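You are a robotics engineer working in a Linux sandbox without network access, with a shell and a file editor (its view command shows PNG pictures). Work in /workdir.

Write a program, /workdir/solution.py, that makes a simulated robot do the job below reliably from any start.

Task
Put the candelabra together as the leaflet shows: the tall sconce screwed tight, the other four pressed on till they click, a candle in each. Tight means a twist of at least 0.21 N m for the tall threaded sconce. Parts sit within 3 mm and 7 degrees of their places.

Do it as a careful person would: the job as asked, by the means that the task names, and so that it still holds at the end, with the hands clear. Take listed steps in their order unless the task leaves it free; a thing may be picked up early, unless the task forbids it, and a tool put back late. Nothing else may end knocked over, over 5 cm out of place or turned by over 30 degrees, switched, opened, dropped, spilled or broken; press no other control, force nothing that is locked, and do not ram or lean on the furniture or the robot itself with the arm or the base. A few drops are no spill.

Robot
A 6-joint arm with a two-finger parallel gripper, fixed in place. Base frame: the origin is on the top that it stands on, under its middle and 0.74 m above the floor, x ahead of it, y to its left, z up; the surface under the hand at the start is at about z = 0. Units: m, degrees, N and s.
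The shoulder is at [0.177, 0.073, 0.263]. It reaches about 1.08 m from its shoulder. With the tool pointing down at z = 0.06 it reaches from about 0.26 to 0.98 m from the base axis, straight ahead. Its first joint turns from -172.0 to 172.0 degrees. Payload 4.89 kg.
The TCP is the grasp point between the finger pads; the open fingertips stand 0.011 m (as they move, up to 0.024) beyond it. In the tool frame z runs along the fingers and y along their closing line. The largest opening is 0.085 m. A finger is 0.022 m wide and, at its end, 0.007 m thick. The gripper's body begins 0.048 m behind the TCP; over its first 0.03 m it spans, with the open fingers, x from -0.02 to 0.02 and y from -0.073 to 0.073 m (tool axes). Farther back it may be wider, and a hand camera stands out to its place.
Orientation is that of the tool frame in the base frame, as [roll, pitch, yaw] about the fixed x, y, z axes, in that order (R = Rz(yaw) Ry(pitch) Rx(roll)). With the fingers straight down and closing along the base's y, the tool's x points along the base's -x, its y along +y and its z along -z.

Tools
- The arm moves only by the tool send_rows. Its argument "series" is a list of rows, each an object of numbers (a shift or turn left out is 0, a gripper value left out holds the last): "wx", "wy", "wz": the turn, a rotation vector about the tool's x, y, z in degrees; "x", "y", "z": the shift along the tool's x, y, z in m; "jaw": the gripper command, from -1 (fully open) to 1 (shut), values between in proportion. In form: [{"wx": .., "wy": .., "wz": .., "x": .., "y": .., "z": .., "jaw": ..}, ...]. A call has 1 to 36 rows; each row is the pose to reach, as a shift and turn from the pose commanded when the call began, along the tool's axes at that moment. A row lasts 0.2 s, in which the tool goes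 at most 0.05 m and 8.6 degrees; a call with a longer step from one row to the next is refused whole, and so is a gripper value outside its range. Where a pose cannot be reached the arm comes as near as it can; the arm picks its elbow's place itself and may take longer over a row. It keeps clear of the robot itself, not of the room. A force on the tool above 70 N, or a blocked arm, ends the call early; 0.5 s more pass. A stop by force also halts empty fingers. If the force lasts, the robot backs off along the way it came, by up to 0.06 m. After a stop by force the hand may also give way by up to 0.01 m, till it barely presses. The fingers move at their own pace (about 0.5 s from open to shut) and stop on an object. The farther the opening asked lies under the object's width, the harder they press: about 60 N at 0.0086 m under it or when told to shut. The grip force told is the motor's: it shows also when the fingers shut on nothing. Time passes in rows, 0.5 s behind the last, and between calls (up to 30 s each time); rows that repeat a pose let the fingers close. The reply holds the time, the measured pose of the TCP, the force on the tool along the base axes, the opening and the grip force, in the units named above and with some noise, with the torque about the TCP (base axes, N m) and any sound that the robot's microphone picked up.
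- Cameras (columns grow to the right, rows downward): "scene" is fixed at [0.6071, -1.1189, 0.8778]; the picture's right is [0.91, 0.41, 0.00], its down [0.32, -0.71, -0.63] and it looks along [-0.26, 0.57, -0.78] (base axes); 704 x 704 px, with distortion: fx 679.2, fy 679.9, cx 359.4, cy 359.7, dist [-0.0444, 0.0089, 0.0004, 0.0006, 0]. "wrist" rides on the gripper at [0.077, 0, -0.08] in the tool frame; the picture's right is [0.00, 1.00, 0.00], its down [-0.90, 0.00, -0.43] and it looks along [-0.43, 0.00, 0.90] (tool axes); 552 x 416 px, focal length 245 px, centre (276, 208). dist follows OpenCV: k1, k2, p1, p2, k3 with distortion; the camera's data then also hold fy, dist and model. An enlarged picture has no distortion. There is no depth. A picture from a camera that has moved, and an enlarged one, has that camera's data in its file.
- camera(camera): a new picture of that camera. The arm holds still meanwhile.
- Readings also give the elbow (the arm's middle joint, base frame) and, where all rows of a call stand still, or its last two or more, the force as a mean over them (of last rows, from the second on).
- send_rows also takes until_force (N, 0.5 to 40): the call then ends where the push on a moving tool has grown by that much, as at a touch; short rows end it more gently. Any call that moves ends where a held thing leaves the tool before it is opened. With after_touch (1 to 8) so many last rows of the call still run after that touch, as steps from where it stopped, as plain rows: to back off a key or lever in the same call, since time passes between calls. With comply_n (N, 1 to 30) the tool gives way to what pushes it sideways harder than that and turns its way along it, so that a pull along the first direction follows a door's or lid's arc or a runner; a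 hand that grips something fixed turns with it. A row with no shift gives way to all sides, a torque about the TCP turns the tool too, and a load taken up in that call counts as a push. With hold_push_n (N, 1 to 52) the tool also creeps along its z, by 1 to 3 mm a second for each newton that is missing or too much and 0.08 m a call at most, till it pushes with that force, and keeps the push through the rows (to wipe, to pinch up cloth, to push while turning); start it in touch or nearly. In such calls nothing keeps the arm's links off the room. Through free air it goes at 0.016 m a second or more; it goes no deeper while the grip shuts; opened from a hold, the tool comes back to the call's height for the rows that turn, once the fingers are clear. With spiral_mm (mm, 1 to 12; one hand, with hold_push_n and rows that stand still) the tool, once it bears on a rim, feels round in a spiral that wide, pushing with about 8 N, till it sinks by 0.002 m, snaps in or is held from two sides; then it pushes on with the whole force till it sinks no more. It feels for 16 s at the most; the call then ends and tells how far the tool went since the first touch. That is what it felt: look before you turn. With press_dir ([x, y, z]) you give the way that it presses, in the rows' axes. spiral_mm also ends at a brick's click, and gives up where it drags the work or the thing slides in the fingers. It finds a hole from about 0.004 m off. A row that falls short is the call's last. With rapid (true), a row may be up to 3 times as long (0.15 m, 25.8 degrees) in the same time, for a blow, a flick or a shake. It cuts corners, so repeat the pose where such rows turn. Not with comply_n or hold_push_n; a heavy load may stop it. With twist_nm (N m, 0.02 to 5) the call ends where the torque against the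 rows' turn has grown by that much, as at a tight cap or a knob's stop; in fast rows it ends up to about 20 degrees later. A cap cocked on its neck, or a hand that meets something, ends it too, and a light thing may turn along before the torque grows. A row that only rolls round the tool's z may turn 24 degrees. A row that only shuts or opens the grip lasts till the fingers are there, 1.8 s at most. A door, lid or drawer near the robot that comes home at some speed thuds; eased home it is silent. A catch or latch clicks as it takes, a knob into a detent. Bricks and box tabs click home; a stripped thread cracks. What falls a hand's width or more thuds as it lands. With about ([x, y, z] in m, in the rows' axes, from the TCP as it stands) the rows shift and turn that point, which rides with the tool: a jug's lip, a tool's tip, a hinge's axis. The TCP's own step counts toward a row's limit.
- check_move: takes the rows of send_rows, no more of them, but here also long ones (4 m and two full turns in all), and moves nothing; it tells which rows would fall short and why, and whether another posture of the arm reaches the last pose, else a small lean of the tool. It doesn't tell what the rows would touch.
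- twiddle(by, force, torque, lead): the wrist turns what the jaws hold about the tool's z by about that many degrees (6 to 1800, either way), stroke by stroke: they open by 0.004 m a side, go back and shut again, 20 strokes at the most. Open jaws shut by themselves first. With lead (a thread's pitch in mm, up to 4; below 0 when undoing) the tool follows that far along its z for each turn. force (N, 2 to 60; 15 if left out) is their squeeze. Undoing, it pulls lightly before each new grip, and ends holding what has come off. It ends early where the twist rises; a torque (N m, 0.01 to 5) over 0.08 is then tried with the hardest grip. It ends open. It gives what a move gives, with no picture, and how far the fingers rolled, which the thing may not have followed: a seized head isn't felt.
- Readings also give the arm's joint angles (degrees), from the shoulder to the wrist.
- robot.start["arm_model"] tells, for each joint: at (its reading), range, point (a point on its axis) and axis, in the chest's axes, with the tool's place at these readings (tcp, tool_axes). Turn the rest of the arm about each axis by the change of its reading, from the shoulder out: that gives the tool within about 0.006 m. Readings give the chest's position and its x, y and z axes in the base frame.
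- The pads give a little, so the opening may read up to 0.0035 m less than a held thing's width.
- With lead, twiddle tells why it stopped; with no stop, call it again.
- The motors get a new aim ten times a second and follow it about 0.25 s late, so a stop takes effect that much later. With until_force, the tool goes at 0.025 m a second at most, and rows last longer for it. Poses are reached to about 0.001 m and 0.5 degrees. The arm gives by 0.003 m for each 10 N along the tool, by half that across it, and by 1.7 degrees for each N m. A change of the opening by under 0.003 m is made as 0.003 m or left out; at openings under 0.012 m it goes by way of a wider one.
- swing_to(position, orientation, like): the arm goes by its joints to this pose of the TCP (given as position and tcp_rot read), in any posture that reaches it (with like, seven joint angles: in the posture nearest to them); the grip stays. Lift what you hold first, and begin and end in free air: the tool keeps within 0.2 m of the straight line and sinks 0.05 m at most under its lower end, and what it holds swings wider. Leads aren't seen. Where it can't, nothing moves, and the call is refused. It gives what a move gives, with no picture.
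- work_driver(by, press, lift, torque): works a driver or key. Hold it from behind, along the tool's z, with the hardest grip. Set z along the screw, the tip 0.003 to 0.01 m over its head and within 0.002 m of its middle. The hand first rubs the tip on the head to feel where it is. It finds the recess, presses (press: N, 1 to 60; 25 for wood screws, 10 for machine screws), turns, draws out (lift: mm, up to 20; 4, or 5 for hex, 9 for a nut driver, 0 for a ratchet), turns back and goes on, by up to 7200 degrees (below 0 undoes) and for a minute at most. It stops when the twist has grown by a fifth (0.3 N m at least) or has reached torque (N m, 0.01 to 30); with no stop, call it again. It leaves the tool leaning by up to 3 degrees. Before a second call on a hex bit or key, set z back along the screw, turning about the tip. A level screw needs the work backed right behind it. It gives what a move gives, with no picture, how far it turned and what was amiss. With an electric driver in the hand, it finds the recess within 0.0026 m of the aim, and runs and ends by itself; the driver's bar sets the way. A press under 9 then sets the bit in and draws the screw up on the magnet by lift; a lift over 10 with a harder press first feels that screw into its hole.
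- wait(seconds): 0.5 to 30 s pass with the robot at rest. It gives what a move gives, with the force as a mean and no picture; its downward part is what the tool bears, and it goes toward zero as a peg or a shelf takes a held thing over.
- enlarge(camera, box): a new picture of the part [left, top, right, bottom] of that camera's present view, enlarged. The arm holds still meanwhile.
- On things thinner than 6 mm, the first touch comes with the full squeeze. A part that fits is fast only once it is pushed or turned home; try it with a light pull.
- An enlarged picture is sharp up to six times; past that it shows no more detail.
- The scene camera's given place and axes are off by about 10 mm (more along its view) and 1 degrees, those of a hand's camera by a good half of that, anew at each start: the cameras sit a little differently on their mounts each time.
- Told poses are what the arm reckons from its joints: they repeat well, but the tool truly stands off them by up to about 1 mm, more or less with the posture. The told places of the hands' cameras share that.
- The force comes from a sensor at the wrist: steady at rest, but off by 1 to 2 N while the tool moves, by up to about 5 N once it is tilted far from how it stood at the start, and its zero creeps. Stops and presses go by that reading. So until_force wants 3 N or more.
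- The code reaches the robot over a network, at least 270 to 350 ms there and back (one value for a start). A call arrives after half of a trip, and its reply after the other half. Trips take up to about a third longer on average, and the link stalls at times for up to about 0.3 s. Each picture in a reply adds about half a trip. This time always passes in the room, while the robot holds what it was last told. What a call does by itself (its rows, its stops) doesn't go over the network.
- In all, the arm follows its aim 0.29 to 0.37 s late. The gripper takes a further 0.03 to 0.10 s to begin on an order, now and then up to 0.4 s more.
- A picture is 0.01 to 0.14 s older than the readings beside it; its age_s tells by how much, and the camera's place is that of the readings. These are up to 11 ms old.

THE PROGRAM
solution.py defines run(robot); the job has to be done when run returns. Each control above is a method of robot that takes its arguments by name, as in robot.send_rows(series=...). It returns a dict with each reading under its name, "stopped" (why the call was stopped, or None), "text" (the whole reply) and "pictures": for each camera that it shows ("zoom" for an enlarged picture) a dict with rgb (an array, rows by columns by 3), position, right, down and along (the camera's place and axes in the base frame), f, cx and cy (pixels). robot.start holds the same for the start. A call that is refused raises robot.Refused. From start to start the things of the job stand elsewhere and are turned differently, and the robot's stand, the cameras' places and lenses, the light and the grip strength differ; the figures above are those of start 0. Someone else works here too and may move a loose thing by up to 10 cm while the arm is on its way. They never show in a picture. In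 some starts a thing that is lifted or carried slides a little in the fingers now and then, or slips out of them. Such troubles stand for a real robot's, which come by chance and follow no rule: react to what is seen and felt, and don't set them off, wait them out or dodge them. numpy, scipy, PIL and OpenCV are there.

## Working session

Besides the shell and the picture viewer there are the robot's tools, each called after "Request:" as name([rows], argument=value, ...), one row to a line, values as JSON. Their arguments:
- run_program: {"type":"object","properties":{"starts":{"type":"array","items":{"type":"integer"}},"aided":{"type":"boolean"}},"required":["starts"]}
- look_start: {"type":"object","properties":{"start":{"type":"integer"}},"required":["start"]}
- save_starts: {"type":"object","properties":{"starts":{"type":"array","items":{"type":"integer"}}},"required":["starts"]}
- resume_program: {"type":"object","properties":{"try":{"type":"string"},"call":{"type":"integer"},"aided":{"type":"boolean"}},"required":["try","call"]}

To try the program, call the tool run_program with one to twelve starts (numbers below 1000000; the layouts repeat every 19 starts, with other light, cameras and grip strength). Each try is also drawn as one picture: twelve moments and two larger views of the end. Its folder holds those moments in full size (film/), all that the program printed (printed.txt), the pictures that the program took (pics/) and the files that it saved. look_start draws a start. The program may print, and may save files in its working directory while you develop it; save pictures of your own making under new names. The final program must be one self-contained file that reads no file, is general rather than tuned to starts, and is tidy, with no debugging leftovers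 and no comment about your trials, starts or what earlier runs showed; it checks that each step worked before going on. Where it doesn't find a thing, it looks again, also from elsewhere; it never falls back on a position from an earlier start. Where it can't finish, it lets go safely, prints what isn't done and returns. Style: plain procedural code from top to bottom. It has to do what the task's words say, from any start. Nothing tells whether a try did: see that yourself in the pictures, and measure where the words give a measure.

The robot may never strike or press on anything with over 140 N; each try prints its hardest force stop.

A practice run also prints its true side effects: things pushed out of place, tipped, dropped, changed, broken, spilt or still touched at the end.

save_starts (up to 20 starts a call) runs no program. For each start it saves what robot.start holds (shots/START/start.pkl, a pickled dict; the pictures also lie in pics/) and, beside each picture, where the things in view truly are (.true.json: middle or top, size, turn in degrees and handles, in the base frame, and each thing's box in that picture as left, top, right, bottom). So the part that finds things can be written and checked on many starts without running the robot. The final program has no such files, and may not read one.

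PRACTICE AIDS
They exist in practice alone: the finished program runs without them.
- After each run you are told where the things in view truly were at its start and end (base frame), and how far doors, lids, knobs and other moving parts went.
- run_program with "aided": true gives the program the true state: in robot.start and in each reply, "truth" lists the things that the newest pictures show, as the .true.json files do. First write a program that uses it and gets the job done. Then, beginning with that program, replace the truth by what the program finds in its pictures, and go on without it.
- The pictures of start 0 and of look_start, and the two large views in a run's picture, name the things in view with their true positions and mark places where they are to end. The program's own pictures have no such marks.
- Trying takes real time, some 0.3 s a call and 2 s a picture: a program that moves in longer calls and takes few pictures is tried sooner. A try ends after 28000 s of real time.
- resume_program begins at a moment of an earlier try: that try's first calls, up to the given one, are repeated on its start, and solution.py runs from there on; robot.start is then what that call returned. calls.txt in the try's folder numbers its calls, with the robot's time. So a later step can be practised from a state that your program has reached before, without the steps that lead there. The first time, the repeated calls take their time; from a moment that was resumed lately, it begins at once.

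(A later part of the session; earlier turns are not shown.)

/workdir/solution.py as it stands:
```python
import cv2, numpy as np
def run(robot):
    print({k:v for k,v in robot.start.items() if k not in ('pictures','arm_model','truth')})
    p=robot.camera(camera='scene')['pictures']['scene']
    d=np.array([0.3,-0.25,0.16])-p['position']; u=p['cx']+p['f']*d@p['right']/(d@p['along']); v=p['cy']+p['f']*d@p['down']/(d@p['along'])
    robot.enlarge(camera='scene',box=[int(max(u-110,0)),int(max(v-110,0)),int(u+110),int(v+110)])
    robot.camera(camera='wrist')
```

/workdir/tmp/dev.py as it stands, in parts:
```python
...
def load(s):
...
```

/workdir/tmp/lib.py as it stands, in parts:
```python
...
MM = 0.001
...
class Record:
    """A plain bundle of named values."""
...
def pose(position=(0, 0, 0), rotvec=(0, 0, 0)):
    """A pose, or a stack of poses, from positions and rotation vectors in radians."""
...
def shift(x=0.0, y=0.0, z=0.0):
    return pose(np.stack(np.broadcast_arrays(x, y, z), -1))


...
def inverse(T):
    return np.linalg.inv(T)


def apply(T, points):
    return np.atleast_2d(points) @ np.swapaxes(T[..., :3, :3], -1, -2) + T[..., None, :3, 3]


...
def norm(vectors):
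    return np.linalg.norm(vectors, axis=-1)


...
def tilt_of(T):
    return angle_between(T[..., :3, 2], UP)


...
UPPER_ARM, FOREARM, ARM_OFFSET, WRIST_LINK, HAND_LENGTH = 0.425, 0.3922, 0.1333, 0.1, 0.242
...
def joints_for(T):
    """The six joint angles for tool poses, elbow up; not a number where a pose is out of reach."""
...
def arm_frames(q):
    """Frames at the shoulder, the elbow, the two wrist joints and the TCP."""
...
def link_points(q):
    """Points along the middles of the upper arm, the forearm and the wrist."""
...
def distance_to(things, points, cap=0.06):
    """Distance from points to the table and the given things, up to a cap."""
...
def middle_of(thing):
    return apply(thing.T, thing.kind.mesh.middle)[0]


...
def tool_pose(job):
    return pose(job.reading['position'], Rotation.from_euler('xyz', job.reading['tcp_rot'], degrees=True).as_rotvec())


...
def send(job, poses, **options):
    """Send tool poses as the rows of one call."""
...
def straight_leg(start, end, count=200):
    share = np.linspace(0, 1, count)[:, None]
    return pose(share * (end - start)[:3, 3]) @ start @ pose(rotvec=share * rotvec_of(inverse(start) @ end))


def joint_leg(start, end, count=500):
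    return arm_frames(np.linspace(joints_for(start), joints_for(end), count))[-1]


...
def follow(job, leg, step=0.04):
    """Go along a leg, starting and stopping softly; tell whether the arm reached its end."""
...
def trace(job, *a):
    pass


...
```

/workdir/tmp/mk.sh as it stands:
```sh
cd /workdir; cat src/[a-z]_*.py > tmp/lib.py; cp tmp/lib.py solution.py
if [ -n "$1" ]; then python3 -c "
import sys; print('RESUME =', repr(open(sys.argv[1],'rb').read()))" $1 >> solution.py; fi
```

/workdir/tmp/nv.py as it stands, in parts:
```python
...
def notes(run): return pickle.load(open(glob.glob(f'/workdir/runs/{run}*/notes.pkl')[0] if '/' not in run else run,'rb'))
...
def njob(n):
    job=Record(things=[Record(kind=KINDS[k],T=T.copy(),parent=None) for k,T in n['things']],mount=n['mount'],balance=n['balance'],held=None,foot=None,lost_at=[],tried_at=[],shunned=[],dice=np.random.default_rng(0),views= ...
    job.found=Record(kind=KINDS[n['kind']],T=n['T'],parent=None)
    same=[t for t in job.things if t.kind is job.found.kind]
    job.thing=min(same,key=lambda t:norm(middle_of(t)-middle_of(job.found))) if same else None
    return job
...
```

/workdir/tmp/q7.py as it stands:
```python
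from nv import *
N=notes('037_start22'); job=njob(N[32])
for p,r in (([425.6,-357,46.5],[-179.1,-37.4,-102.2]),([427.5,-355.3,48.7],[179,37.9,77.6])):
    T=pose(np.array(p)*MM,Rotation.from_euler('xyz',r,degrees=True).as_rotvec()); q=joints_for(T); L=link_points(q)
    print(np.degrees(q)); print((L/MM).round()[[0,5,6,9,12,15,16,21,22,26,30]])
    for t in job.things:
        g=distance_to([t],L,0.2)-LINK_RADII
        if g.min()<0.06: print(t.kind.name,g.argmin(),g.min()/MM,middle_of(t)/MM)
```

View /workdir/runs/038_start22/pics/176_scene.png

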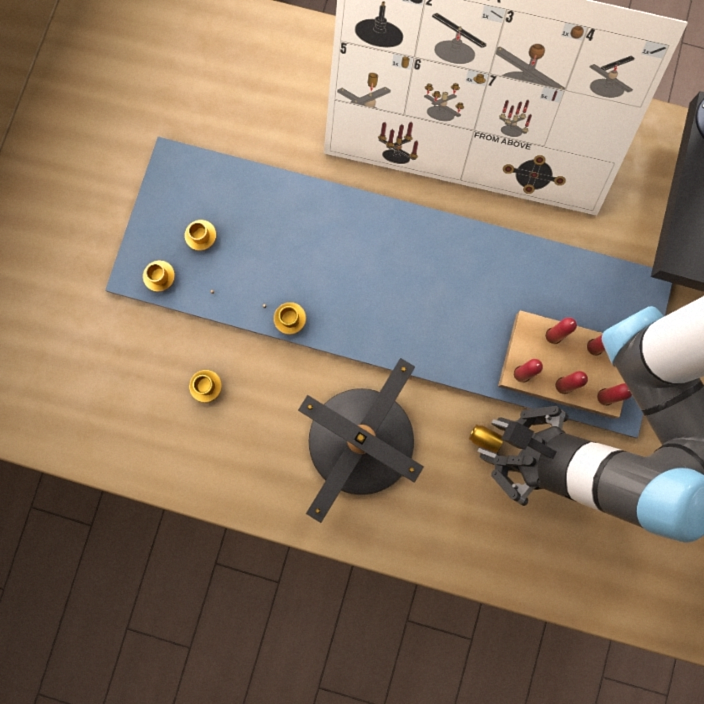

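```bash
cd /workdir && cat runs/038_start22/printed.txt | cut -c1-2500; cat runs/038_start22/pics/176_scene.json; sed -n '/^ 13[5-9] \|^ 14[0-9] \|^ 16[0-9] /p' runs/037_start22/trace.txt | cut -c1-250; cd tmp; python3 q7.py
```

```text
{'stopped': 'stopped in row 17: the arm was blocked (forearm on something outside); the commanded pose is now the measured one', 'text': "time_s: 355.4\nposition: [0.4256, -0.3571, 0.0464]\ntcp_rot: [-179.1, -37.4, -102.2]\nft_force: [1.1, 1.1, -0.2]\ntorque: [-0.11, 0.14, -0.15]\nwidth: 0.0364\ngrasp_force: 0.0\njoint angles: [-45.9, 40.5, 0.0, 130.9, 195.2, 119.8, -130.4]\nelbow: [0.2568, -0.1927, 0.5859]\njoints allow a turn about the tool's z of: [300.0, -40.0]\nthe forearm leant on something, up to 78 N\nchest position: [0.0002, -0.0, 0.263]\nchest axes: [[1.0, 0.0, 0.0], [0.0, 1.0, 0.0], [0.0, 0.0, 1.0]]\nhardest press of base, trunk or arm so far: 76 N\nstops so far: 1\nstopped in row 17: the arm was blocked (forearm on something outside); the commanded pose is now the measured one", 'time_s': 355.4, 'position': [0.4256, -0.3571, 0.0464], 'tcp_rot': [-179.1, -37.4, -102.2], 'ft_force': [1.1, 1.1, -0.2], 'torque': [-0.11, 0.14, -0.15], 'width': 0.0364, 'grasp_force': 0.0, 'joint angles': [-45.9, 40.5, 0.0, 130.9, 195.2, 119.8, -130.4], 'elbow': [0.2568, -0.1927, 0.5859], "joints allow a turn about the tool's z of": [300.0, -40.0], 'the forearm leant on something, up to 78 N': '', 'chest position': [0.0002, -0.0, 0.263], 'chest axes': [[1.0, 0.0, 0.0], [0.0, 1.0, 0.0], [0.0, 0.0, 1.0]], 'hardest press of base, trunk or arm so far': '76 N', 'stops so far': 1, 'stopped in row 17': 'the arm was blocked (forearm on something outside); the commanded pose is now the measured one'}
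Traceback (most recent call last):
  File "solution.py", line 6, in run
    robot.enlarge(camera='scene',box=[int(max(u-110,0)),int(max(v-110,0)),int(u+110),int(v+110)])
    ~~~~~~~~~~~~~^^^^^^^^^^^^^^^^^^^^^^^^^^^^^^^^^^^^^^^^^^^^^^^^^^^^^^^^^^^^^^^^^^^^^^^^^^^^^^^^
Refused: 721 is not a number from 0 to 704
{"position": [0.5168, -0.5184, 1.0689], "right": [-0.2654, 0.9641, 0.0], "down": [0.9537, 0.2625, -0.1471], "along": [-0.1418, -0.039, -0.9891], "f": 732.8, "cx": 359.4, "cy": 359.7, "fy": 733.6, "dist": [-0.0444, 0.0089, 0.0004, 0.0006, 0], "model": "radial", "age_s": 0.035} 136  340.9 send n20   -> p[ 438.9 -366.9  114.2] r[ 179.9   -0.1 -159.8] f[0.  0.  0.5] t[0.0, 0.01, -0.02] w31.7 g0  
 138  344.3 send n1  jaw0.13 -> p[ 438.9 -366.8  114.2] r[ 179.9   -0.1 -159.9] f[-0.  -0.   0.6] t[0.0, 0.0, -0.03] w36.4 g0  
 139  347.7 send n12   -> p[ 437.2 -310.7   88.4] r[-180.   -37.1 -101.6] f[0.8 0.7 0.5] t[0.02, 0.07, -0.1] w36.4 g0  
 141  350.0 send n3   -> p[ 437.1 -310.6   88.3] r[ 180.   -37.  -101.7] f[0.7 0.6 0.4] t[0.02, 0.07, -0.09] w36.4 g0  
 142  355.4 send n17 {'until_force': 6}  -> p[ 425.6 -357.    46.5] r[-179.1  -37.4 -102.2] f[ 1.1  1.1 -0.2] t[-0.11, 0.14, -0.15] w36.4 g0  stopped in row 17: the arm was blocked (forearm on something outside);
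 143  356.9 send n1  jaw-0.04 -> p[ 425.7 -357.    46.3] r[-179.2  -37.4 -102.2] f[ 1.2  1.1 -0.2] t[-0.11, 0.14, -0.15] w44.3 g0  
 144  361.4 send n17 {'until_force': 10}  -> p[ 434.1 -312.   106. ] r[-179.2  -37.4 -102.2] f[1.1 0.  0.9] t[0.1, 0.1, -0.13] w44.3 g0  
 145  367.6 send n26   -> p[ 418.4 -218.5  301. ] r[180.   45.  100.2] f[0.9 0.7 0.6] t[0.03, 0.09, -0.15] w44.3 g0  
 147  371.9 send n12   -> p[ 473.8 -550.2  200.6] r[-180.    -0.2   79.9] f[0.  1.  0.2] t[-0.13, 0.04, 0.01] w44.3 g0  
 149  376.6 send n15   -> p[ 474.8 -542.   200.9] r[179.9   0.1 170.3] f[-0.1  0.1  0.1] t[-0.04, -0.01, -0.02] w44.3 g0  
 161  408.8 send n20   -> p[ 432.  -385.9  115. ] r[-179.9    0.2  119.7] f[-0.7  0.4  0.3] t[-0.07, -0.1, -0.03] w44.3 g0  
 163  411.3 send n1  jaw0.13 -> p[ 432. -386.  115.] r[-179.9    0.2  120.2] f[-0.6  0.5  0.2] t[-0.08, -0.1, -0.01] w36.4 g0  
 164  414.6 send n11   -> p[ 436.8 -310.4   87.8] r[179.9  37.5  78.1] f[1.  0.1 0.5] t[0.05, 0.1, -0.09] w36.4 g0  
 166  420.4 send n17 {'until_force': 6}  -> p[ 427.5 -355.3   48.7] r[179.   37.9  77.6] f[1.4 0.6 0. ] t[-0.03, 0.17, -0.16] w36.4 g0  stopped in row 17: the arm was blocked (forearm on something outside);
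 167  421.8 send n1  jaw-0.04 -> p[ 427.5 -355.6   48.6] r[179.   37.9  77.6] f[1.3 1.2 0. ] t[-0.06, 0.19, -0.17] w44.3 g0  
 168  426.3 send n17 {'until_force': 10}  -> p[ 435.7 -310.7  107.3] r[179.   37.9  77.6] f[1.2 1.6 0.6] t[-0.08, 0.13, -0.14] w44.3 g0  
 169  429.0 send n8   -> p[ 418.4 -218.7  300.1] r[-179.9   45.1  100. ] f[ 0.6  1.5 -0.2] t[-0.12, 0.07, -0.14] w44.3 g0  
[ -45.77   40.48  130.88  195.07  119.82 -130.27]
[[ 249.    3.  415.]
 [ 351. -101.  586.]
 [ 252. -198.  586.]
 [ 266. -212.  457.]
 [ 280. -226.  328.]
 [ 294. -240.  199.]
 [ 279. -254.  199.]
 [ 389. -147.  199.]
 [ 376. -134.  190.]
 [ 453. -213.  239.]
 [ 445. -254.  183.]]
stand 0 36.93546438114969 [  5. -59. 199.]
candle 16 31.645886072919968 [ 324.51 -288.94   67.03]
candle 18 18.814170119004096 [ 324.32 -228.94   67.05]
candle 16 37.78353715741599 [ 259.6  -319.14   67.03]
candle 16 19.117110277172312 [ 259.41 -259.14   67.04]
[-45.23  40.36 130.81 194.95 120.44  50.27]
[[ 249.    5.  415.]
 [ 352.  -98.  587.]
 [ 254. -195.  587.]
 [ 268. -210.  458.]
 [ 282. -224.  328.]
 [ 296. -238.  199.]
 [ 282. -252.  199.]
 [ 391. -144.  199.]
 [ 378. -131.  191.]
 [ 455. -209.  240.]
 [ 447. -251.  184.]]
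stand 0 36.951041875135786 [  5. -59. 199.]
candle 16 31.761181207576822 [ 324.51 -288.94   67.03]
candle 18 19.830767905247242 [ 324.32 -228.94   67.05]
candle 16 39.888981325474475 [ 259.6  -319.14   67.03]
candle 16 20.36956328040055 [ 259.41 -259.14   67.04]
```

```bash
cd /workdir && sh tmp/mk.sh && cat tmp/nv.py && cat > tmp/q8.py <<'E'
from nv import *
import glob,re,os
out=[]
for d in sorted(glob.glob('/workdir/runs/0*')):
    if not os.path.exists(d+'/notes.pkl') or not os.path.exists(d+'/trace.txt'): continue
    try: N=pickle.load(open(d+'/notes.pkl','rb'))
    except Exception as e: continue
    job=None
    for line in open(d+'/trace.txt'):
        m=re.match(r'# (\d+) \[',line)
        if m and int(m[1])<len(N):
            try: job=njob(N[int(m[1])])
            except Exception as e: job=None
            continue
        m=re.search(r'-> p\[(.*?)\] r\[(.*?)\]',line)
        if m and job:
            p=np.array(m[1].split(),float); r=np.array(m[2].split(),float)
            T=pose(p*MM,Rotation.from_euler('xyz',r,degrees=True).as_rotvec()); q=joints_for(T)
            if np.isnan(q).any(): continue
            L=link_points(q)
            g=distance_to([],L,0.2); k=g.argmin(); out.append((g[k]/MM,'table',k,os.path.basename(d),line[:4],np.degrees(q).round()))
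            for t in job.things:
                if t.kind.name=='stand': continue
                g=distance_to([t],L+[0,0,0],0.2); k=g.argmin()
                if g[k]<0.11 and g[k]<L[k,2]-1e-6: out.append((g[k]/MM,t.kind.name,k,os.path.basename(d),line[:4],np.degrees(q).round()))
out.sort(key=lambda o:o[0])
seen=set()
for o in out:
    key=(o[1],o[3],o[2]//3)
    if key in seen or o[0]>105: continue
    seen.add(key); print('%.0f'%o[0],*o[1:])
E
cd tmp && python3 q8.py | head -70
```

```text
from dev import *
import lib
def notes(run): return pickle.load(open(glob.glob(f'/workdir/runs/{run}*/notes.pkl')[0] if '/' not in run else run,'rb'))
KINDS={k.name:k for k in (*PARTS,BOARD,LEAFLET,STAND)}
def nview(v):
    rgb=cv2.imdecode(v['png'],-1)
    return Record(rgb=rgb,told=v['told'],hand=Record(kind=hand_kind(v['width']),T=v['tool']),f=v['f'],centre=v['centre'],smooth=cv2.GaussianBlur(rgb.astype(np.float32),(0,0),0.9))
def njob(n):
    job=Record(things=[Record(kind=KINDS[k],T=T.copy(),parent=None) for k,T in n['things']],mount=n['mount'],balance=n['balance'],held=None,foot=None,lost_at=[],tried_at=[],shunned=[],dice=np.random.default_rng(0),views=[nview(v) for v in n['views']])
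    job.found=Record(kind=KINDS[n['kind']],T=n['T'],parent=None)
    same=[t for t in job.things if t.kind is job.found.kind]
    job.thing=min(same,key=lambda t:norm(middle_of(t)-middle_of(job.found))) if same else None
    return job
if __name__=='__main__':
    N=notes(sys.argv[1]); ims=[]; labs=[]
    for a in sys.argv[4:]:
        k,_,sel=a.partition(':'); n=N[int(k)]; job=njob(n)
        for i,v in enumerate(job.views):
            if sel and str(i) not in sel: continue
            others=[t for t in job.things if t is not job.thing]
            im=draw(job,v,[t for t in others if t.kind is not STAND] if n['tag'] in('survey','foot') else [],1,blockers=None)
            for u in outline(v,v.told@job.mount,job.found.kind.mesh,job.found.T,others)[1]: cv2.circle(im,(int(u[0]*16),int(u[1]*16)),12,(255,0,255),-1,cv2.LINE_AA,4)
            ims.append(im); labs.append('%s.%d %s'%(k,i,n['tag']))
    sheet(ims,int(sys.argv[2]),int(sys.argv[3]),'tmp/g.png',labs)
-0 drip sconce 14 022_start8  854 [-63.  54.  59. 113.  90. 102.]
9 drip sconce 30 022_start8  489 [-77.  22. 100. 122.  90. -37.]
32 candle 18 023_start4  368 [-78.  11. 115. 126.  90. -48.]
33 candle 17 023_start4  364 [-77.  12. 114. 125.  90. -38.]
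36 candle 12 023_start4  564 [ -86.   43.   82.  124.   90. -161.]
44 candle 24 023_start4  625 [-81.  10. 116. 126.  90.  59.]
45 candle 29 023_start4  618 [-81.   9. 118. 126.  90. 139.]
45 drip sconce 30 029_start7  370 [ -60.   28.   91.  120.   90. -160.]
49 drip sconce 23 029_start7  368 [-60.  30.  89. 119.  90. -79.]
55 bead 30 033_start43  109 [-85.  27. 111. 138.  90.   5.]
56 bead 30 037_start37  125 [-63.  42.  85. 127.  90.  87.]
56 bead 30 037_start21  106 [   4.   31.  105.  136.   90. -100.]
57 bead 30 037_start43  113 [-85.  27. 111. 139.  90.  20.]
57 bead 30 033_start38  133 [-78.  32. 103. 135.  90.  73.]
57 leaflet 16 036_start37   78 [-89.  65.  48. 106.  97.   1.]
57 bead 30 033_start47  110 [-60.  38.  94. 132.  90. -75.]
57 bead 30 029_start13  112 [-59.  28. 112. 140.  90.  46.]
57 bead 30 029_start7  122 [-60.  38.  94. 132.  90. -91.]
57 bead 30 037_start22  105 [-64.  39.  91. 130.  90.  72.]
57 leaflet 16 037_start37   76 [-89.  65.  49. 106.  97.   0.]
57 bead 30 037_start50  107 [-77.  31. 105. 136.  90.  28.]
58 bead 30 028_start16  172 [-62.  41.  88. 129.  90.  28.]
58 bead 30 037_start20  123 [-37.  18. 129. 147.  90.  -7.]
58 leaflet 16 022_start8  218 [-90.  56.  67. 123.  89.  12.]
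58 candle 29 037_start22  198 [-68.  40. 121. 126.  37.  49.]
59 leaflet 16 036_start18   79 [-89.  69.  39. 101.  97.   0.]
59 leaflet 16 029_start7   87 [-90.  65.  49. 114.  90.  -2.]
60 bead 30 032_start42  153 [-77.  22. 119. 142.  90. -23.]
62 leaflet 16 036_start50   52 [-90.  60.  60. 120.  95.   1.]
63 leaflet 16 037_start50   54 [-89.  60.  60. 121.  95.   1.]
63 long arm 30 037_start43   87 [ -85.   29.  111.  140.   90. -100.]
64 long arm 30 037_start21   83 [  5.  32. 105. 137.  90.   5.]
64 long arm 30 033_start38  109 [-78.  33. 103. 136.  90. -47.]
64 leaflet 16 033_start38   80 [-90.  68.  42. 103.  92. -15.]
64 long arm 30 029_start13   90 [-59.  29. 113. 142.  90. -58.]
65 long arm 30 033_start47   87 [-60.  39.  94. 133.  90.  45.]
65 candle 25 029_start13  262 [-40.  43. 144. 170.  31.  71.]
65 leaflet 16 037_start22   74 [-93.  60.  61. 121.  90.  -4.]
65 long arm 30 037_start20  101 [ -37.   20.  129.  149.   90. -112.]
65 long arm 30 037_start22   83 [-64.  40.  92. 132.  90. -48.]
65 long arm 30 037_start37  102 [-63.  44.  85. 129.  90. -47.]
66 leaflet 16 029_start13   82 [-93.  49.  84. 133.  90.   8.]
66 candle 30 037_start22  199 [-75.  35. 118. 112.  42.  40.]
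66 candle 22 032_start42  222 [-49.  42. 127. 193. 106.  30.]
66 leaflet 16 037_start43   81 [-98.  55.  70. 125.  90. -24.]
66 leaflet 16 033_start47  156 [ -91.   34.  113.  136.   79. -137.]
67 long arm 30 022_start8  238 [-78.  30. 108. 138.  90.  95.]
67 leaflet 16 037_start20   94 [ -90.   67.   46.  113.   90. -162.]
67 long arm 30 029_start7   95 [-60.  39.  94. 133.  90.  29.]
67 long arm 28 033_start43  260 [-73.  44. 108. 102.  51.  28.]
67 leaflet 16 033_start43   76 [-98.  55.  70. 125.  90. -24.]
68 bead 30 023_start4   82 [-77.  21. 119. 141.  90.  52.]
68 drip sconce 16 022_start8  805 [-62.  27.  97. 120. 115.  99.]
68 long arm 30 032_start42   98 [-77.  24. 119. 143.  90. -68.]
69 drip sconce 19 022_start8  602 [ -82.   39.   71.   86.   83. -164.]
69 long arm 29 037_start50  171 [-69.  49.  96.  97.  48.  31.]
69 long arm 30 033_start43  262 [-78.  42. 101.  91.  55.  24.]
70 candle 16 032_start42  255 [ -36.   45.  117.  179.  123. -121.]
71 candle 30 029_start13  238 [-52.  19. 153. 156. 116. -56.]
71 foot 29 037_start50  173 [-74.  47.  90.  87.  51.  28.]
72 candle 30 033_start38  575 [-77.  22.  96. 118.  90. -89.]
72 candle 30 028_start16  501 [-60.  24.  96. 121.  90.  60.]
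72 candle 30 037_start21  404 [  7.  19. 102. 127.  95.  46.]
72 candle 30 037_start20  444 [-37.   3. 122. 126.  90.  63.]
73 candle 30 037_start43  448 [ -85.   16.  104.  120.   90. -128.]
73 candle 30 032_start42  676 [-77.  10. 112. 122.  90. -87.]
73 candle 30 033_start47  450 [-60.  28.  88. 117.  90. -96.]
73 short arm 29 037_start50  173 [-74.  47.  90.  87.  51.  28.]
73 candle 30 037_start50  469 [-79.  30.  86. 116.  90.  71.]
73 candle 30 037_start37  354 [-70.  27.  99. 126.  90.  80.]Exception ignored on flushing sys.stdout:
BrokenPipeError: [Errno 32] Broken pipe
```

```bash
cd /workdir && cat > tmp/q9.py <<'E'
from nv import *
import glob,re,os
np.set_printoptions(suppress=True,linewidth=200)
for d in sorted(glob.glob('/workdir/runs/0[23]*')):
    if not os.path.exists(d+'/notes.pkl') or not os.path.exists(d+'/trace.txt'): continue
    if int(os.path.basename(d)[:3])<28: continue
    N=pickle.load(open(d+'/notes.pkl','rb')); job=None
    for line in open(d+'/trace.txt'):
        m=re.match(r'# (\d+) \[',line)
        if m and int(m[1])<len(N):
            job=njob(N[int(m[1])]); continue
        m=re.search(r'-> p\[(.*?)\] r\[(.*?)\]',line)
        if m and job:
            p=np.array(m[1].split(),float); r=np.array(m[2].split(),float)
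            T=pose(p*MM,Rotation.from_euler('xyz',r,degrees=True).as_rotvec()); q=joints_for(T)
            if np.isnan(q).any(): continue
            sh,el,fi,se,_=arm_frames(q); end=el@shift(z=FOREARM)
            for t in job.things:
                if t.kind.name!='candle' or tilt_of(t.T)>10: continue
                top=apply(t.T,[0,0,0.11])
                a=apply(inverse(end),top)[0]/MM
                if norm(a*[1,0,1])<90 and -70<a[1]<200 : print(os.path.basename(d),line[:4],'forearm',a.round(),'w1',(apply(inverse(fi),top)[0]/MM).round(),'w2',(apply(inverse(se),top)[0]/MM).round(),'BLOCK' if 'blocked' in line else '')
E
cd tmp && python3 q9.py | head -70; grep -n "candle" ../runs/037_start22/printed.txt | head -20
```

```text
029_start13  261 forearm [-43.  82.  57.] w1 [ 53.  82. -49.] w2 [-47. -69.  19.] 
029_start13  262 forearm [-43.  82.  57.] w1 [ 53.  82. -49.] w2 [-47. -69.  19.] 
032_start42  221 forearm [-4. 92. 77.] w1 [-14.  92. -76.] w2 [-114.  -19.  -84.] 
032_start42  221 forearm [ 40. 132.  68.] w1 [-54. 132. -57.] w2 [-154.   14.  -55.] 
032_start42  221 forearm [16. 24. 73.] w1 [-32.  24. -67.] w2 [-132.  -87.  -95.] 
032_start42  221 forearm [60. 63. 63.] w1 [-73.  63. -48.] w2 [-173.  -54.  -65.] 
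032_start42  222 forearm [-5. 92. 77.] w1 [-13.  92. -76.] w2 [-113.  -19.  -84.] 
032_start42  222 forearm [ 40. 132.  68.] w1 [-54. 132. -57.] w2 [-154.   14.  -55.] 
032_start42  222 forearm [16. 24. 73.] w1 [-32.  24. -67.] w2 [-132.  -87.  -95.] 
032_start42  222 forearm [60. 63. 63.] w1 [-73.  63. -48.] w2 [-173.  -54.  -65.] 
032_start42  254 forearm [ 20. -43.  66.] w1 [-19. -43. -67.] w2 [-119. -112. -152.] 
032_start42  254 forearm [54.  5. 55.] w1 [-53.   5. -56.] w2 [-153.  -77. -117.] 
032_start42  255 forearm [ 19. -43.  66.] w1 [-18. -43. -67.] w2 [-118. -112. -152.] 
032_start42  255 forearm [52.  6. 55.] w1 [-52.   6. -56.] w2 [-152.  -77. -116.] 
032_start42  259 forearm [ 77. -50.  11.] w1 [-77. -50. -15.] w2 [-177. -104. -151.] 
032_start42  260 forearm [ 77. -50.  11.] w1 [-76. -50. -15.] w2 [-176. -104. -152.] 
033_start38  196 forearm [63.  5. 50.] w1 [-49.   5. -64.] w2 [-149.  -67. -126.] 
033_start38  197 forearm [63.  5. 50.] w1 [-49.   5. -64.] w2 [-149.  -67. -127.] 
033_start38  203 forearm [ 87. -47.  17.] w1 [-77. -47. -44.] w2 [-177.  -75. -170.] 
033_start38  204 forearm [ 87. -47.  17.] w1 [-77. -47. -44.] w2 [-177.  -75. -170.] 
037_start22  142 forearm [-2. 30. 78.] w1 [-18.  30. -75.] w2 [-118.  -52. -117.] BLOCK
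037_start22  142 forearm [ 21. -38.  74.] w1 [-40. -38. -66.] w2 [-140. -116. -142.] BLOCK
037_start22  143 forearm [-1. 29. 78.] w1 [-19.  29. -75.] w2 [-119.  -52. -117.] 
037_start22  143 forearm [ 22. -38.  74.] w1 [-40. -38. -66.] w2 [-140. -116. -143.] 
037_start22  166 forearm [-1. 26. 78.] w1 [-19.  26. -76.] w2 [-119.  -54. -120.] BLOCK
037_start22  166 forearm [ 23. -41.  75.] w1 [-41. -41. -66.] w2 [-141. -117. -145.] BLOCK
037_start22  167 forearm [-1. 27. 78.] w1 [-19.  27. -76.] w2 [-119.  -54. -119.] 
037_start22  167 forearm [ 23. -41.  75.] w1 [-41. -41. -66.] w2 [-141. -117. -145.] 
037_start22  191 forearm [13. 44. 83.] w1 [-25.  44. -81.] w2 [-125.  -50. -110.] 
037_start22  191 forearm [-10. -65.  88.] w1 [ -2. -65. -88.] w2 [-102. -146. -161.] 
037_start22  191 forearm [ 33. -25.  79.] w1 [-44. -25. -74.] w2 [-144. -115. -131.] 
037_start22  192 forearm [13. 43. 83.] w1 [-25.  43. -81.] w2 [-125.  -50. -110.] 
037_start22  192 forearm [-11. -65.  88.] w1 [ -2. -65. -88.] w2 [-102. -146. -161.] 
037_start22  192 forearm [ 33. -25.  79.] w1 [-44. -25. -74.] w2 [-144. -115. -131.] 
```

View /workdir/runs/038_start22/film.png

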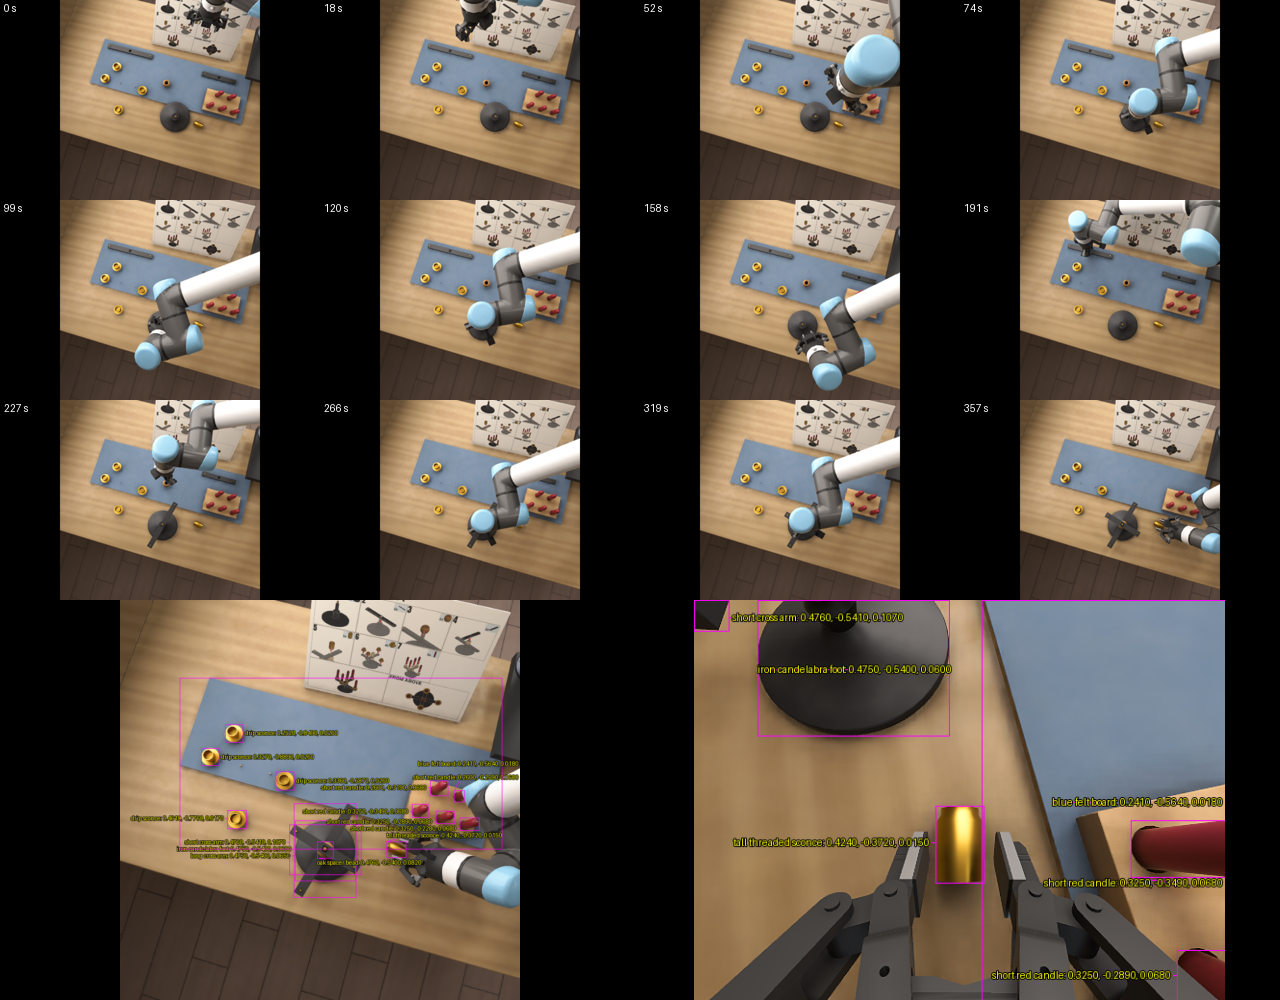

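```bash
cd /workdir && ls runs/038_start22/film; cat runs/037_start22/printed.txt | cut -c1-300
```

```text
00_0s.png
01_18s.png
02_52s.png
03_74s.png
04_99s.png
05_120s.png
06_158s.png
07_191s.png
08_227s.png
09_266s.png
10_319s.png
11_357s.png
Trying again: the foot is not where it was.
Trying again: the fingers met something on the way to the tall sconce.
Trying again: the fingers met something on the way to the tall sconce.
The candelabra is put together.
time 1278 calls 493 cpu 69
```

```bash
cd /workdir && sed -n '/^ 21[7-9] \|^ 22[0-5] \|^ 25[2-6] /p' runs/032_start42/trace.txt | cut -c1-220; head -c 1500 runs/032_start42/calls.txt; cat > tmp/q10.py <<'E'
from nv import *
np.set_printoptions(suppress=True,linewidth=200)
for run in ('032_start42','037_start22'):
    N=notes(run); c=set()
    for n in N[:40]:
        for t in n['truth']:
            if 'candle' in t['name']: c.add((tuple(t['centre']),t['tilt']))
    print(run,sorted(c)); print([(middle_of(t)/MM).round().tolist() for t in njob(N[20]).things if t.kind.name=='candle'])
E
cd tmp; python3 q10.py; python3 -c "
import pickle;d=pickle.load(open('/workdir/shots/22/start.pkl','rb'));print(d['arm_model'])" 2>&1 | cut -c1-1500
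```

```text
 217  535.4 send n21   -> p[ 469.1 -335.   133.7] r[-179.9   29.5   97.3] f[-0.3 -0.6  0. ] t[0.08, -0.1, 0.01] w36.4 g0  
 218  537.0 send n3   -> p[ 469.3 -334.8   93.9] r[-179.9   29.5   97.4] f[-1.  -0.4  0.8] t[0.11, -0.17, 0.07] w36.4 g0  
 220  539.2 send n3   -> p[ 469.1 -333.    94. ] r[-179.9   29.5   97.4] f[-0.9 -0.2  0.9] t[0.11, -0.15, 0.05] w36.4 g0  
 221  543.7 send n17 {'until_force': 6}  -> p[ 473.8 -370.2   28.2] r[-179.9   29.5   97.4] f[-0.7 -0.1  0.7] t[0.07, -0.15, 0.04] w36.4 g0  
 222  545.1 send n1  jaw1.00 -> p[ 473.7 -370.    28.1] r[-179.9   29.5   97.4] f[-0.9 -0.2  0.9] t[0.06, -0.11, 0.02] w28.8 g63  
 223  549.6 send n17 {'until_force': 9}  -> p[ 473.6 -370.1  102.9] r[-179.9   29.5   97.4] f[-1.1 -0.1 -1.4] t[0.05, -0.19, 0.06] w28.8 g63  
 224  551.5 send n3   -> p[ 473.4 -370.1  138.1] r[-179.9   29.5   97.4] f[-0.8 -0.5 -1.5] t[0.08, -0.14, 0.05] w28.8 g63  
 225  555.5 send n15   -> p[ 538.4 -262.9  115.4] r[171.3 -50.   59.6] f[ 0.3  1.  -1. ] t[-0.17, 0.15, -0.04] w28.8 g62  
 253  621.0 send n3   -> p[ 541.4 -295.7   87.9] r[ 179.9  -37.  -100.9] f[-0.7 -0.8  0.1] t[0.13, -0.15, 0.03] w36.9 g0  
 254  625.4 send n17 {'until_force': 6}  -> p[ 532.5 -340.5   28.2] r[ 179.9  -37.  -100.9] f[-1.   0.   0.9] t[0.09, -0.17, 0.09] w36.9 g0  
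 255  626.9 send n1  jaw1.00 -> p[ 532.5 -340.4   28.5] r[ 179.9  -37.  -100.4] f[-1.  -0.2  1.4] t[0.04, -0.21, 0.11] w28.4 g63  
 256  631.3 send n17 {'until_force': 9}  -> p[ 532.4 -340.6  103.6] r[ 179.9  -36.9 -100.4] f[-0.7 -0.4 -1.5] t[0.08, -0.14, 0.03] w28.4 g63  
1 1.7 s send_rows
2 6.8 s send_rows
3 7.1 s enlarge
4 12.9 s send_rows
5 13.3 s enlarge
6 16.6 s send_rows
7 16.9 s enlarge
8 20.0 s send_rows
9 20.4 s enlarge
10 23.9 s send_rows
11 24.2 s enlarge
12 27.2 s send_rows
13 27.6 s enlarge
14 30.5 s send_rows
15 30.9 s enlarge
16 41.9 s send_rows
17 42.2 s enlarge
18 48.4 s send_rows
19 48.8 s enlarge
20 53.0 s send_rows
21 57.1 s send_rows
22 57.4 s enlarge
23 61.5 s send_rows
24 61.9 s enlarge
25 66.2 s send_rows
26 70.2 s send_rows
27 70.5 s enlarge
28 73.6 s send_rows
29 74.0 s enlarge
30 78.0 s send_rows
31 78.4 s enlarge
32 81.8 s send_rows
33 82.2 s enlarge
34 85.6 s send_rows
35 86.0 s enlarge
36 91.8 s send_rows
37 92.2 s enlarge
38 96.4 s send_rows
39 100.6 s send_rows
40 101.1 s enlarge
41 105.9 s send_rows
42 106.3 s enlarge
43 110.7 s send_rows
44 114.7 s send_rows
45 115.1 s enlarge
46 119.3 s send_rows
47 124.6 s send_rows
48 125.0 s enlarge
49 126.8 s send_rows
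50 131.3 s send_rows
51 132.7 s send_rows
52 137.1 s send_rows
53 140.4 s send_rows
54 141.9 s send_rows
55 143.5 s send_rows
56 144.9 s send_rows
57 149.4 s send_rows
58 152.1 s send_rows
59 152.4 s enlarge
60 155.6 s send_rows
61 155.9 s enlarge
62 160.2 s send_rows
63 164.2 s send_rows
64 164.6 s enlarge
65 168.6 s send_rows
66 169.0 s enlarge
67 173.2 s send_rows
68 177.2 s send_rows
69 177.6 s enlarge
70 180.7 s send_rows
71 181.0 s enlarge
72 185.1 s send_rows
73 185.5 s enlarge
74 188.9 s send_rows
75 189.2 s enlarge
76 192.7 s send_rows
77 193.1 s e032_start42 [((0.315, -0.255, 0.068), 0), ((0.315, -0.195, 0.068), 0), ((0.38, -0.285, 0.068), 0), ((0.38, -0.225, 0.068), 0), ((0.38, -0.165, 0.068), 0)]
[[381.0, -286.0, 67.0], [381.0, -226.0, 67.0], [381.0, -166.0, 67.0], [316.0, -256.0, 67.0], [316.0, -196.0, 67.0]]
037_start22 [((0.26, -0.319, 0.068), 0), ((0.26, -0.259, 0.068), 0), ((0.325, -0.349, 0.068), 0), ((0.325, -0.289, 0.068), 0), ((0.325, -0.229, 0.068), 0)]
[[325.0, -349.0, 67.0], [325.0, -289.0, 67.0], [324.0, -229.0, 67.0], [260.0, -319.0, 67.0], [259.0, -259.0, 67.0]]
Traceback (most recent call last):
  File "<string>", line 2, in <module>
    import pickle;d=pickle.load(open('/workdir/shots/22/start.pkl','rb'));print(d['arm_model'])
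                                ~~~~^^^^^^^^^^^^^^^^^^^^^^^^^^^^^^^^^^^^
FileNotFoundError: [Errno 2] No such file or directory: '/workdir/shots/22/start.pkl'
```

```bash
cd /workdir && cat src/a_geometry.py src/b_arm.py > solution.py && cat >> solution.py <<'E'

def run(robot):
    np.set_printoptions(suppress=True, precision=1, linewidth=200)
    job = Record(robot=robot, reading=robot.start, things=[], held=None, clicked=False)
    job.aim = tool_pose(job)
    follow(job, straight_leg(job.aim, shift(z=0.05) @ job.aim), 0.02)
    q = joints_for(job.aim)
    T1 = arm_frames(q + np.radians([0, 0, 0, 25, 0, 0]))[-1]
    follow(job, joint_leg(job.aim, T1), 0.02)
    print('hand', T1[:3, 3] / MM)
    wrist = lambda: arm_frames(np.radians(np.delete(job.reading['joint angles'], 2)))[2][:3, 3]
    for x, y in ((294, -240), (320, -234), (340, -215), (360, -195), (340, -250), (300, -205), (400, -160)):
        follow(job, straight_leg(job.aim, pose(np.array([x, y, 235]) * MM - wrist()) @ job.aim), 0.02)
        follow(job, straight_leg(job.aim, shift(z=0.215 - wrist()[2]) @ job.aim), 0.01)
        sign = None
        for k in range(42):
            z0 = wrist()[2]
            r = send(job, (shift(z=-1 * MM) @ job.aim)[None])
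            sign = [key for key in r if 'leant' in key or 'touch' in key] or r['stopped']
            if sign: break
        end = arm_frames(np.radians(np.delete(job.reading['joint angles'], 2)))[1] @ shift(z=FOREARM)
        tops = apply(inverse(end), MM * np.array([(325, -229, 123), (325, -289, 123), (260, -259, 123)])) / MM
        print((x, y), 'wrist', wrist() / MM, 'tops', tops.round().tolist(), sign, r.get('hardest press of base, trunk or arm so far'))
        follow(job, straight_leg(job.aim, shift(z=0.235 - wrist()[2]) @ job.aim), 0.02)
E
cd tmp; python3 -c "
from lib import *
q=np.radians([-45.8,40.5,130.9,195,119.8,-130]); T=shift(z=0.05)@arm_frames(q)[-1]; q=joints_for(T); print(np.degrees(q)); T1=arm_frames(q+np.radians([0,0,0,25,0,0]))[-1]; print(T1.round(3))
for x,y in ((294, -240), (320, -234), (340, -215), (360, -195), (340, -250), (300, -205), (400, -160)):
  w=arm_frames(joints_for(T1))[2][:3,3]; T=pose(np.array([x,y,173])*MM-w)@T1; print(np.degrees(joints_for(T)).round(), T[:3,3].round(3), arm_frames(joints_for(T))[2][:3,3].round(3))
"
```

```text
[ -45.8   31.7  131.8  187.1  119.8 -130. ]
[[-0.4 -0.9  0.1  0.5]
 [-0.6  0.1 -0.8 -0.4]
 [ 0.7 -0.4 -0.6  0.2]
 [ 0.   0.   0.   1. ]]
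[ -46.   45.  130.  223.  120. -130.] [ 0.5 -0.4  0.1] [ 0.3 -0.2  0.2]
[ -43.   45.  127.  219.  122. -128.] [ 0.5 -0.4  0.1] [ 0.3 -0.2  0.2]
[ -39.   45.  126.  216.  125. -124.] [ 0.5 -0.4  0.1] [ 0.3 -0.2  0.2]
[ -35.   45.  124.  213.  127. -121.] [ 0.5 -0.3  0.1] [ 0.4 -0.2  0.2]
[ -42.   46.  123.  216.  122. -127.] [ 0.5 -0.4  0.1] [ 0.3 -0.3  0.2]
[ -41.   44.  132.  223.  123. -127.] [ 0.5 -0.4  0.1] [ 0.3 -0.2  0.2]
[ -29.   45.  120.  205.  132. -115.] [ 0.6 -0.3  0.1] [ 0.4 -0.2  0.2]
```

```bash
cd /workdir && sed -i 's/\[0, 0, 0, 25, 0, 0\]/[0, 0, 0, 45, 0, 0]/; s/shift(z=0.05) @ job.aim), 0.02)/shift(z=0.1) @ job.aim), 0.02)/' solution.py && cd tmp && python3 -c "
from lib import *
np.set_printoptions(precision=3)
q=np.radians([-45.8,40.5,130.9,195,119.8,-130]); T=shift(z=0.1)@arm_frames(q)[-1]; q=joints_for(T); print(np.degrees(q)); T1=arm_frames(q+np.radians([0,0,0,45,0,0]))[-1]; print(T1.round(3))
for x,y in ((294, -240), (320, -234), (340, -215), (360, -195), (340, -250), (300, -205), (400, -160)):
  w=arm_frames(joints_for(T1))[2][:3,3]; T=pose(np.array([x,y,173])*MM-w)@T1; print(np.degrees(joints_for(T)).round(), T[:3,3].round(3), arm_frames(joints_for(T))[2][:3,3].round(3))
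"
```

```text
[ -45.8     23.28   131.568  178.449  119.8   -130.   ]
[[-0.56  -0.802  0.207  0.464]
 [-0.377  0.025 -0.926 -0.397]
 [ 0.737 -0.597 -0.317  0.315]
 [ 0.     0.     0.     1.   ]]
[ -46.   45.  130.  243.  120. -130.] [ 0.465 -0.397  0.189] [ 0.294 -0.24   0.173]
[ -42.   45.  127.  240.  123. -129.] [ 0.491 -0.391  0.189] [ 0.323 -0.24   0.174]
[ -38.   45.  125.  237.  127. -127.] [ 0.511 -0.372  0.189] [ 0.347 -0.228  0.174]
[ -35.   46.  123.  235.  130. -125.] [ 0.531 -0.352  0.189] [ 0.371 -0.214  0.175]
[ -42.   46.  123.  237.  123. -128.] [ 0.511 -0.407  0.189] [ 0.343 -0.257  0.174]
[ -41.   45.  132.  244.  124. -128.] [ 0.471 -0.362  0.189] [ 0.305 -0.213  0.174]
[ -28.   46.  119.  228.  136. -121.] [ 0.571 -0.317  0.189] [ 0.418 -0.19   0.177]
```

Request:
resume_program(try="037_start22", call=142)

```text
start 22: the program ran to its end; ended at 680 s after 253 calls; force stops 0; side effects: none; picture: runs/039_start22/film.png
truly, at the start (base frame, m): iron candelabra foot middle [0.422, -0.492, 0.065], turned -15.0 degrees; long cross arm middle [0.151, -0.809, 0.018], turned 91.0 degrees; short red candle middle [0.325, -0.349, 0.068], turned 90.0 degrees; short red candle middle [0.325, -0.289, 0.068], turned 90.0 degrees; short cross arm middle [0.165, -0.329, 0.018], turned 90.0 degrees; short red candle middle [0.325, -0.229, 0.068], turned 90.0 degrees; short red candle middle [0.26, -0.319, 0.068], turned 90.0 degrees; oak spacer bead middle [0.269, -0.579, 0.025], turned -109.0 degrees; short red candle middle [0.26, -0.259, 0.068], turned 90.0 degrees; drip sconce middle [0.252, -0.849, 0.026], turned 90.0 degrees; drip sconce middle [0.327, -0.889, 0.026], turned 90.0 degrees; drip sconce middle [0.461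, -0.776, 0.017], turned 149.0 degrees; drip sconce middle [0.336, -0.687, 0.026], turned 14.0 degrees; tall threaded sconce middle [0.424, -0.372, 0.015], turned 168.0 degrees; candelabra leaflet middle [-0.029, -0.508, 0.133], turned 92.0 degrees; blue felt board middle [0.241, -0.564, 0.018], turned 90.0 degrees
truly, at the end (base frame, m): iron candelabra foot middle [0.475, -0.54, 0.06], turned -15.0 degrees; long cross arm middle [0.475, -0.54, 0.065], turned 165.0 degrees; short red candle middle [0.325, -0.349, 0.068], turned 90.0 degrees; short red candle middle [0.325, -0.289, 0.068], turned 90.0 degrees; short cross arm middle [0.476, -0.541, 0.107], turned 74.0 degrees; short red candle middle [0.325, -0.229, 0.068], turned 90.0 degrees; short red candle middle [0.26, -0.319, 0.068], turned 90.0 degrees; oak spacer bead middle [0.476, -0.54, 0.082], turned -84.0 degrees; short red candle middle [0.26, -0.259, 0.068], turned 90.0 degrees; drip sconce middle [0.252, -0.849, 0.026], turned 90.0 degrees; drip sconce middle [0.327, -0.889, 0.026], turned 90.0 degrees; drip sconce middle [0.461, -0.776, 0.017], turned 149.0 degrees; drip sconce middle [0.336, -0.687, 0.026], turned 14.0 degrees; tall threaded sconce middle [0.424, -0.372, 0.015], turned 168.0 degrees
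hand [ 464.6 -397.2  315.4]
(294, -240) wrist [ 293.9 -240.5  186.6] tops [[-6.0, 30.0, 65.0], [-48.0, -11.0, 70.0], [18.0, -37.0, 62.0]] ['the forearm leant on something, up to 11 N'] 76 N
(320, -234) wrist [ 321.6 -240.5  190.7] tops [[17.0, 11.0, 66.0], [-23.0, -33.0, 73.0], [44.0, -55.0, 61.0]] ['the forearm leant on something, up to 5 N'] 76 N
(340, -215) wrist [ 343.  -222.7  185.6] tops [[21.0, -16.0, 60.0], [-16.0, -63.0, 66.0], [53.0, -80.0, 54.0]] ['the forearm leant on something, up to 9 N'] 76 N
(360, -195) wrist [ 363.5 -202.4  174.8] tops [[25.0, -43.0, 48.0], [-8.0, -93.0, 54.0], [62.0, -105.0, 42.0]] None 76 N
(340, -250) wrist [ 331.7 -237.   190.5] tops [[23.0, 2.0, 64.0], [-16.0, -44.0, 72.0], [51.0, -64.0, 59.0]] ['the forearm leant on something, up to 4 N'] 76 N
(300, -205) wrist [ 298.9 -206.2  181.4] tops [[-31.0, -0.0, 60.0], [-70.0, -46.0, 63.0], [-1.0, -65.0, 59.0]] ['the forearm leant on something, up to 12 N'] 76 N
(400, -160) wrist [ 412.5 -181.9  174.1] tops [[66.0, -82.0, 37.0], [39.0, -135.0, 43.0], [109.0, -138.0, 27.0]] None 76 N
```

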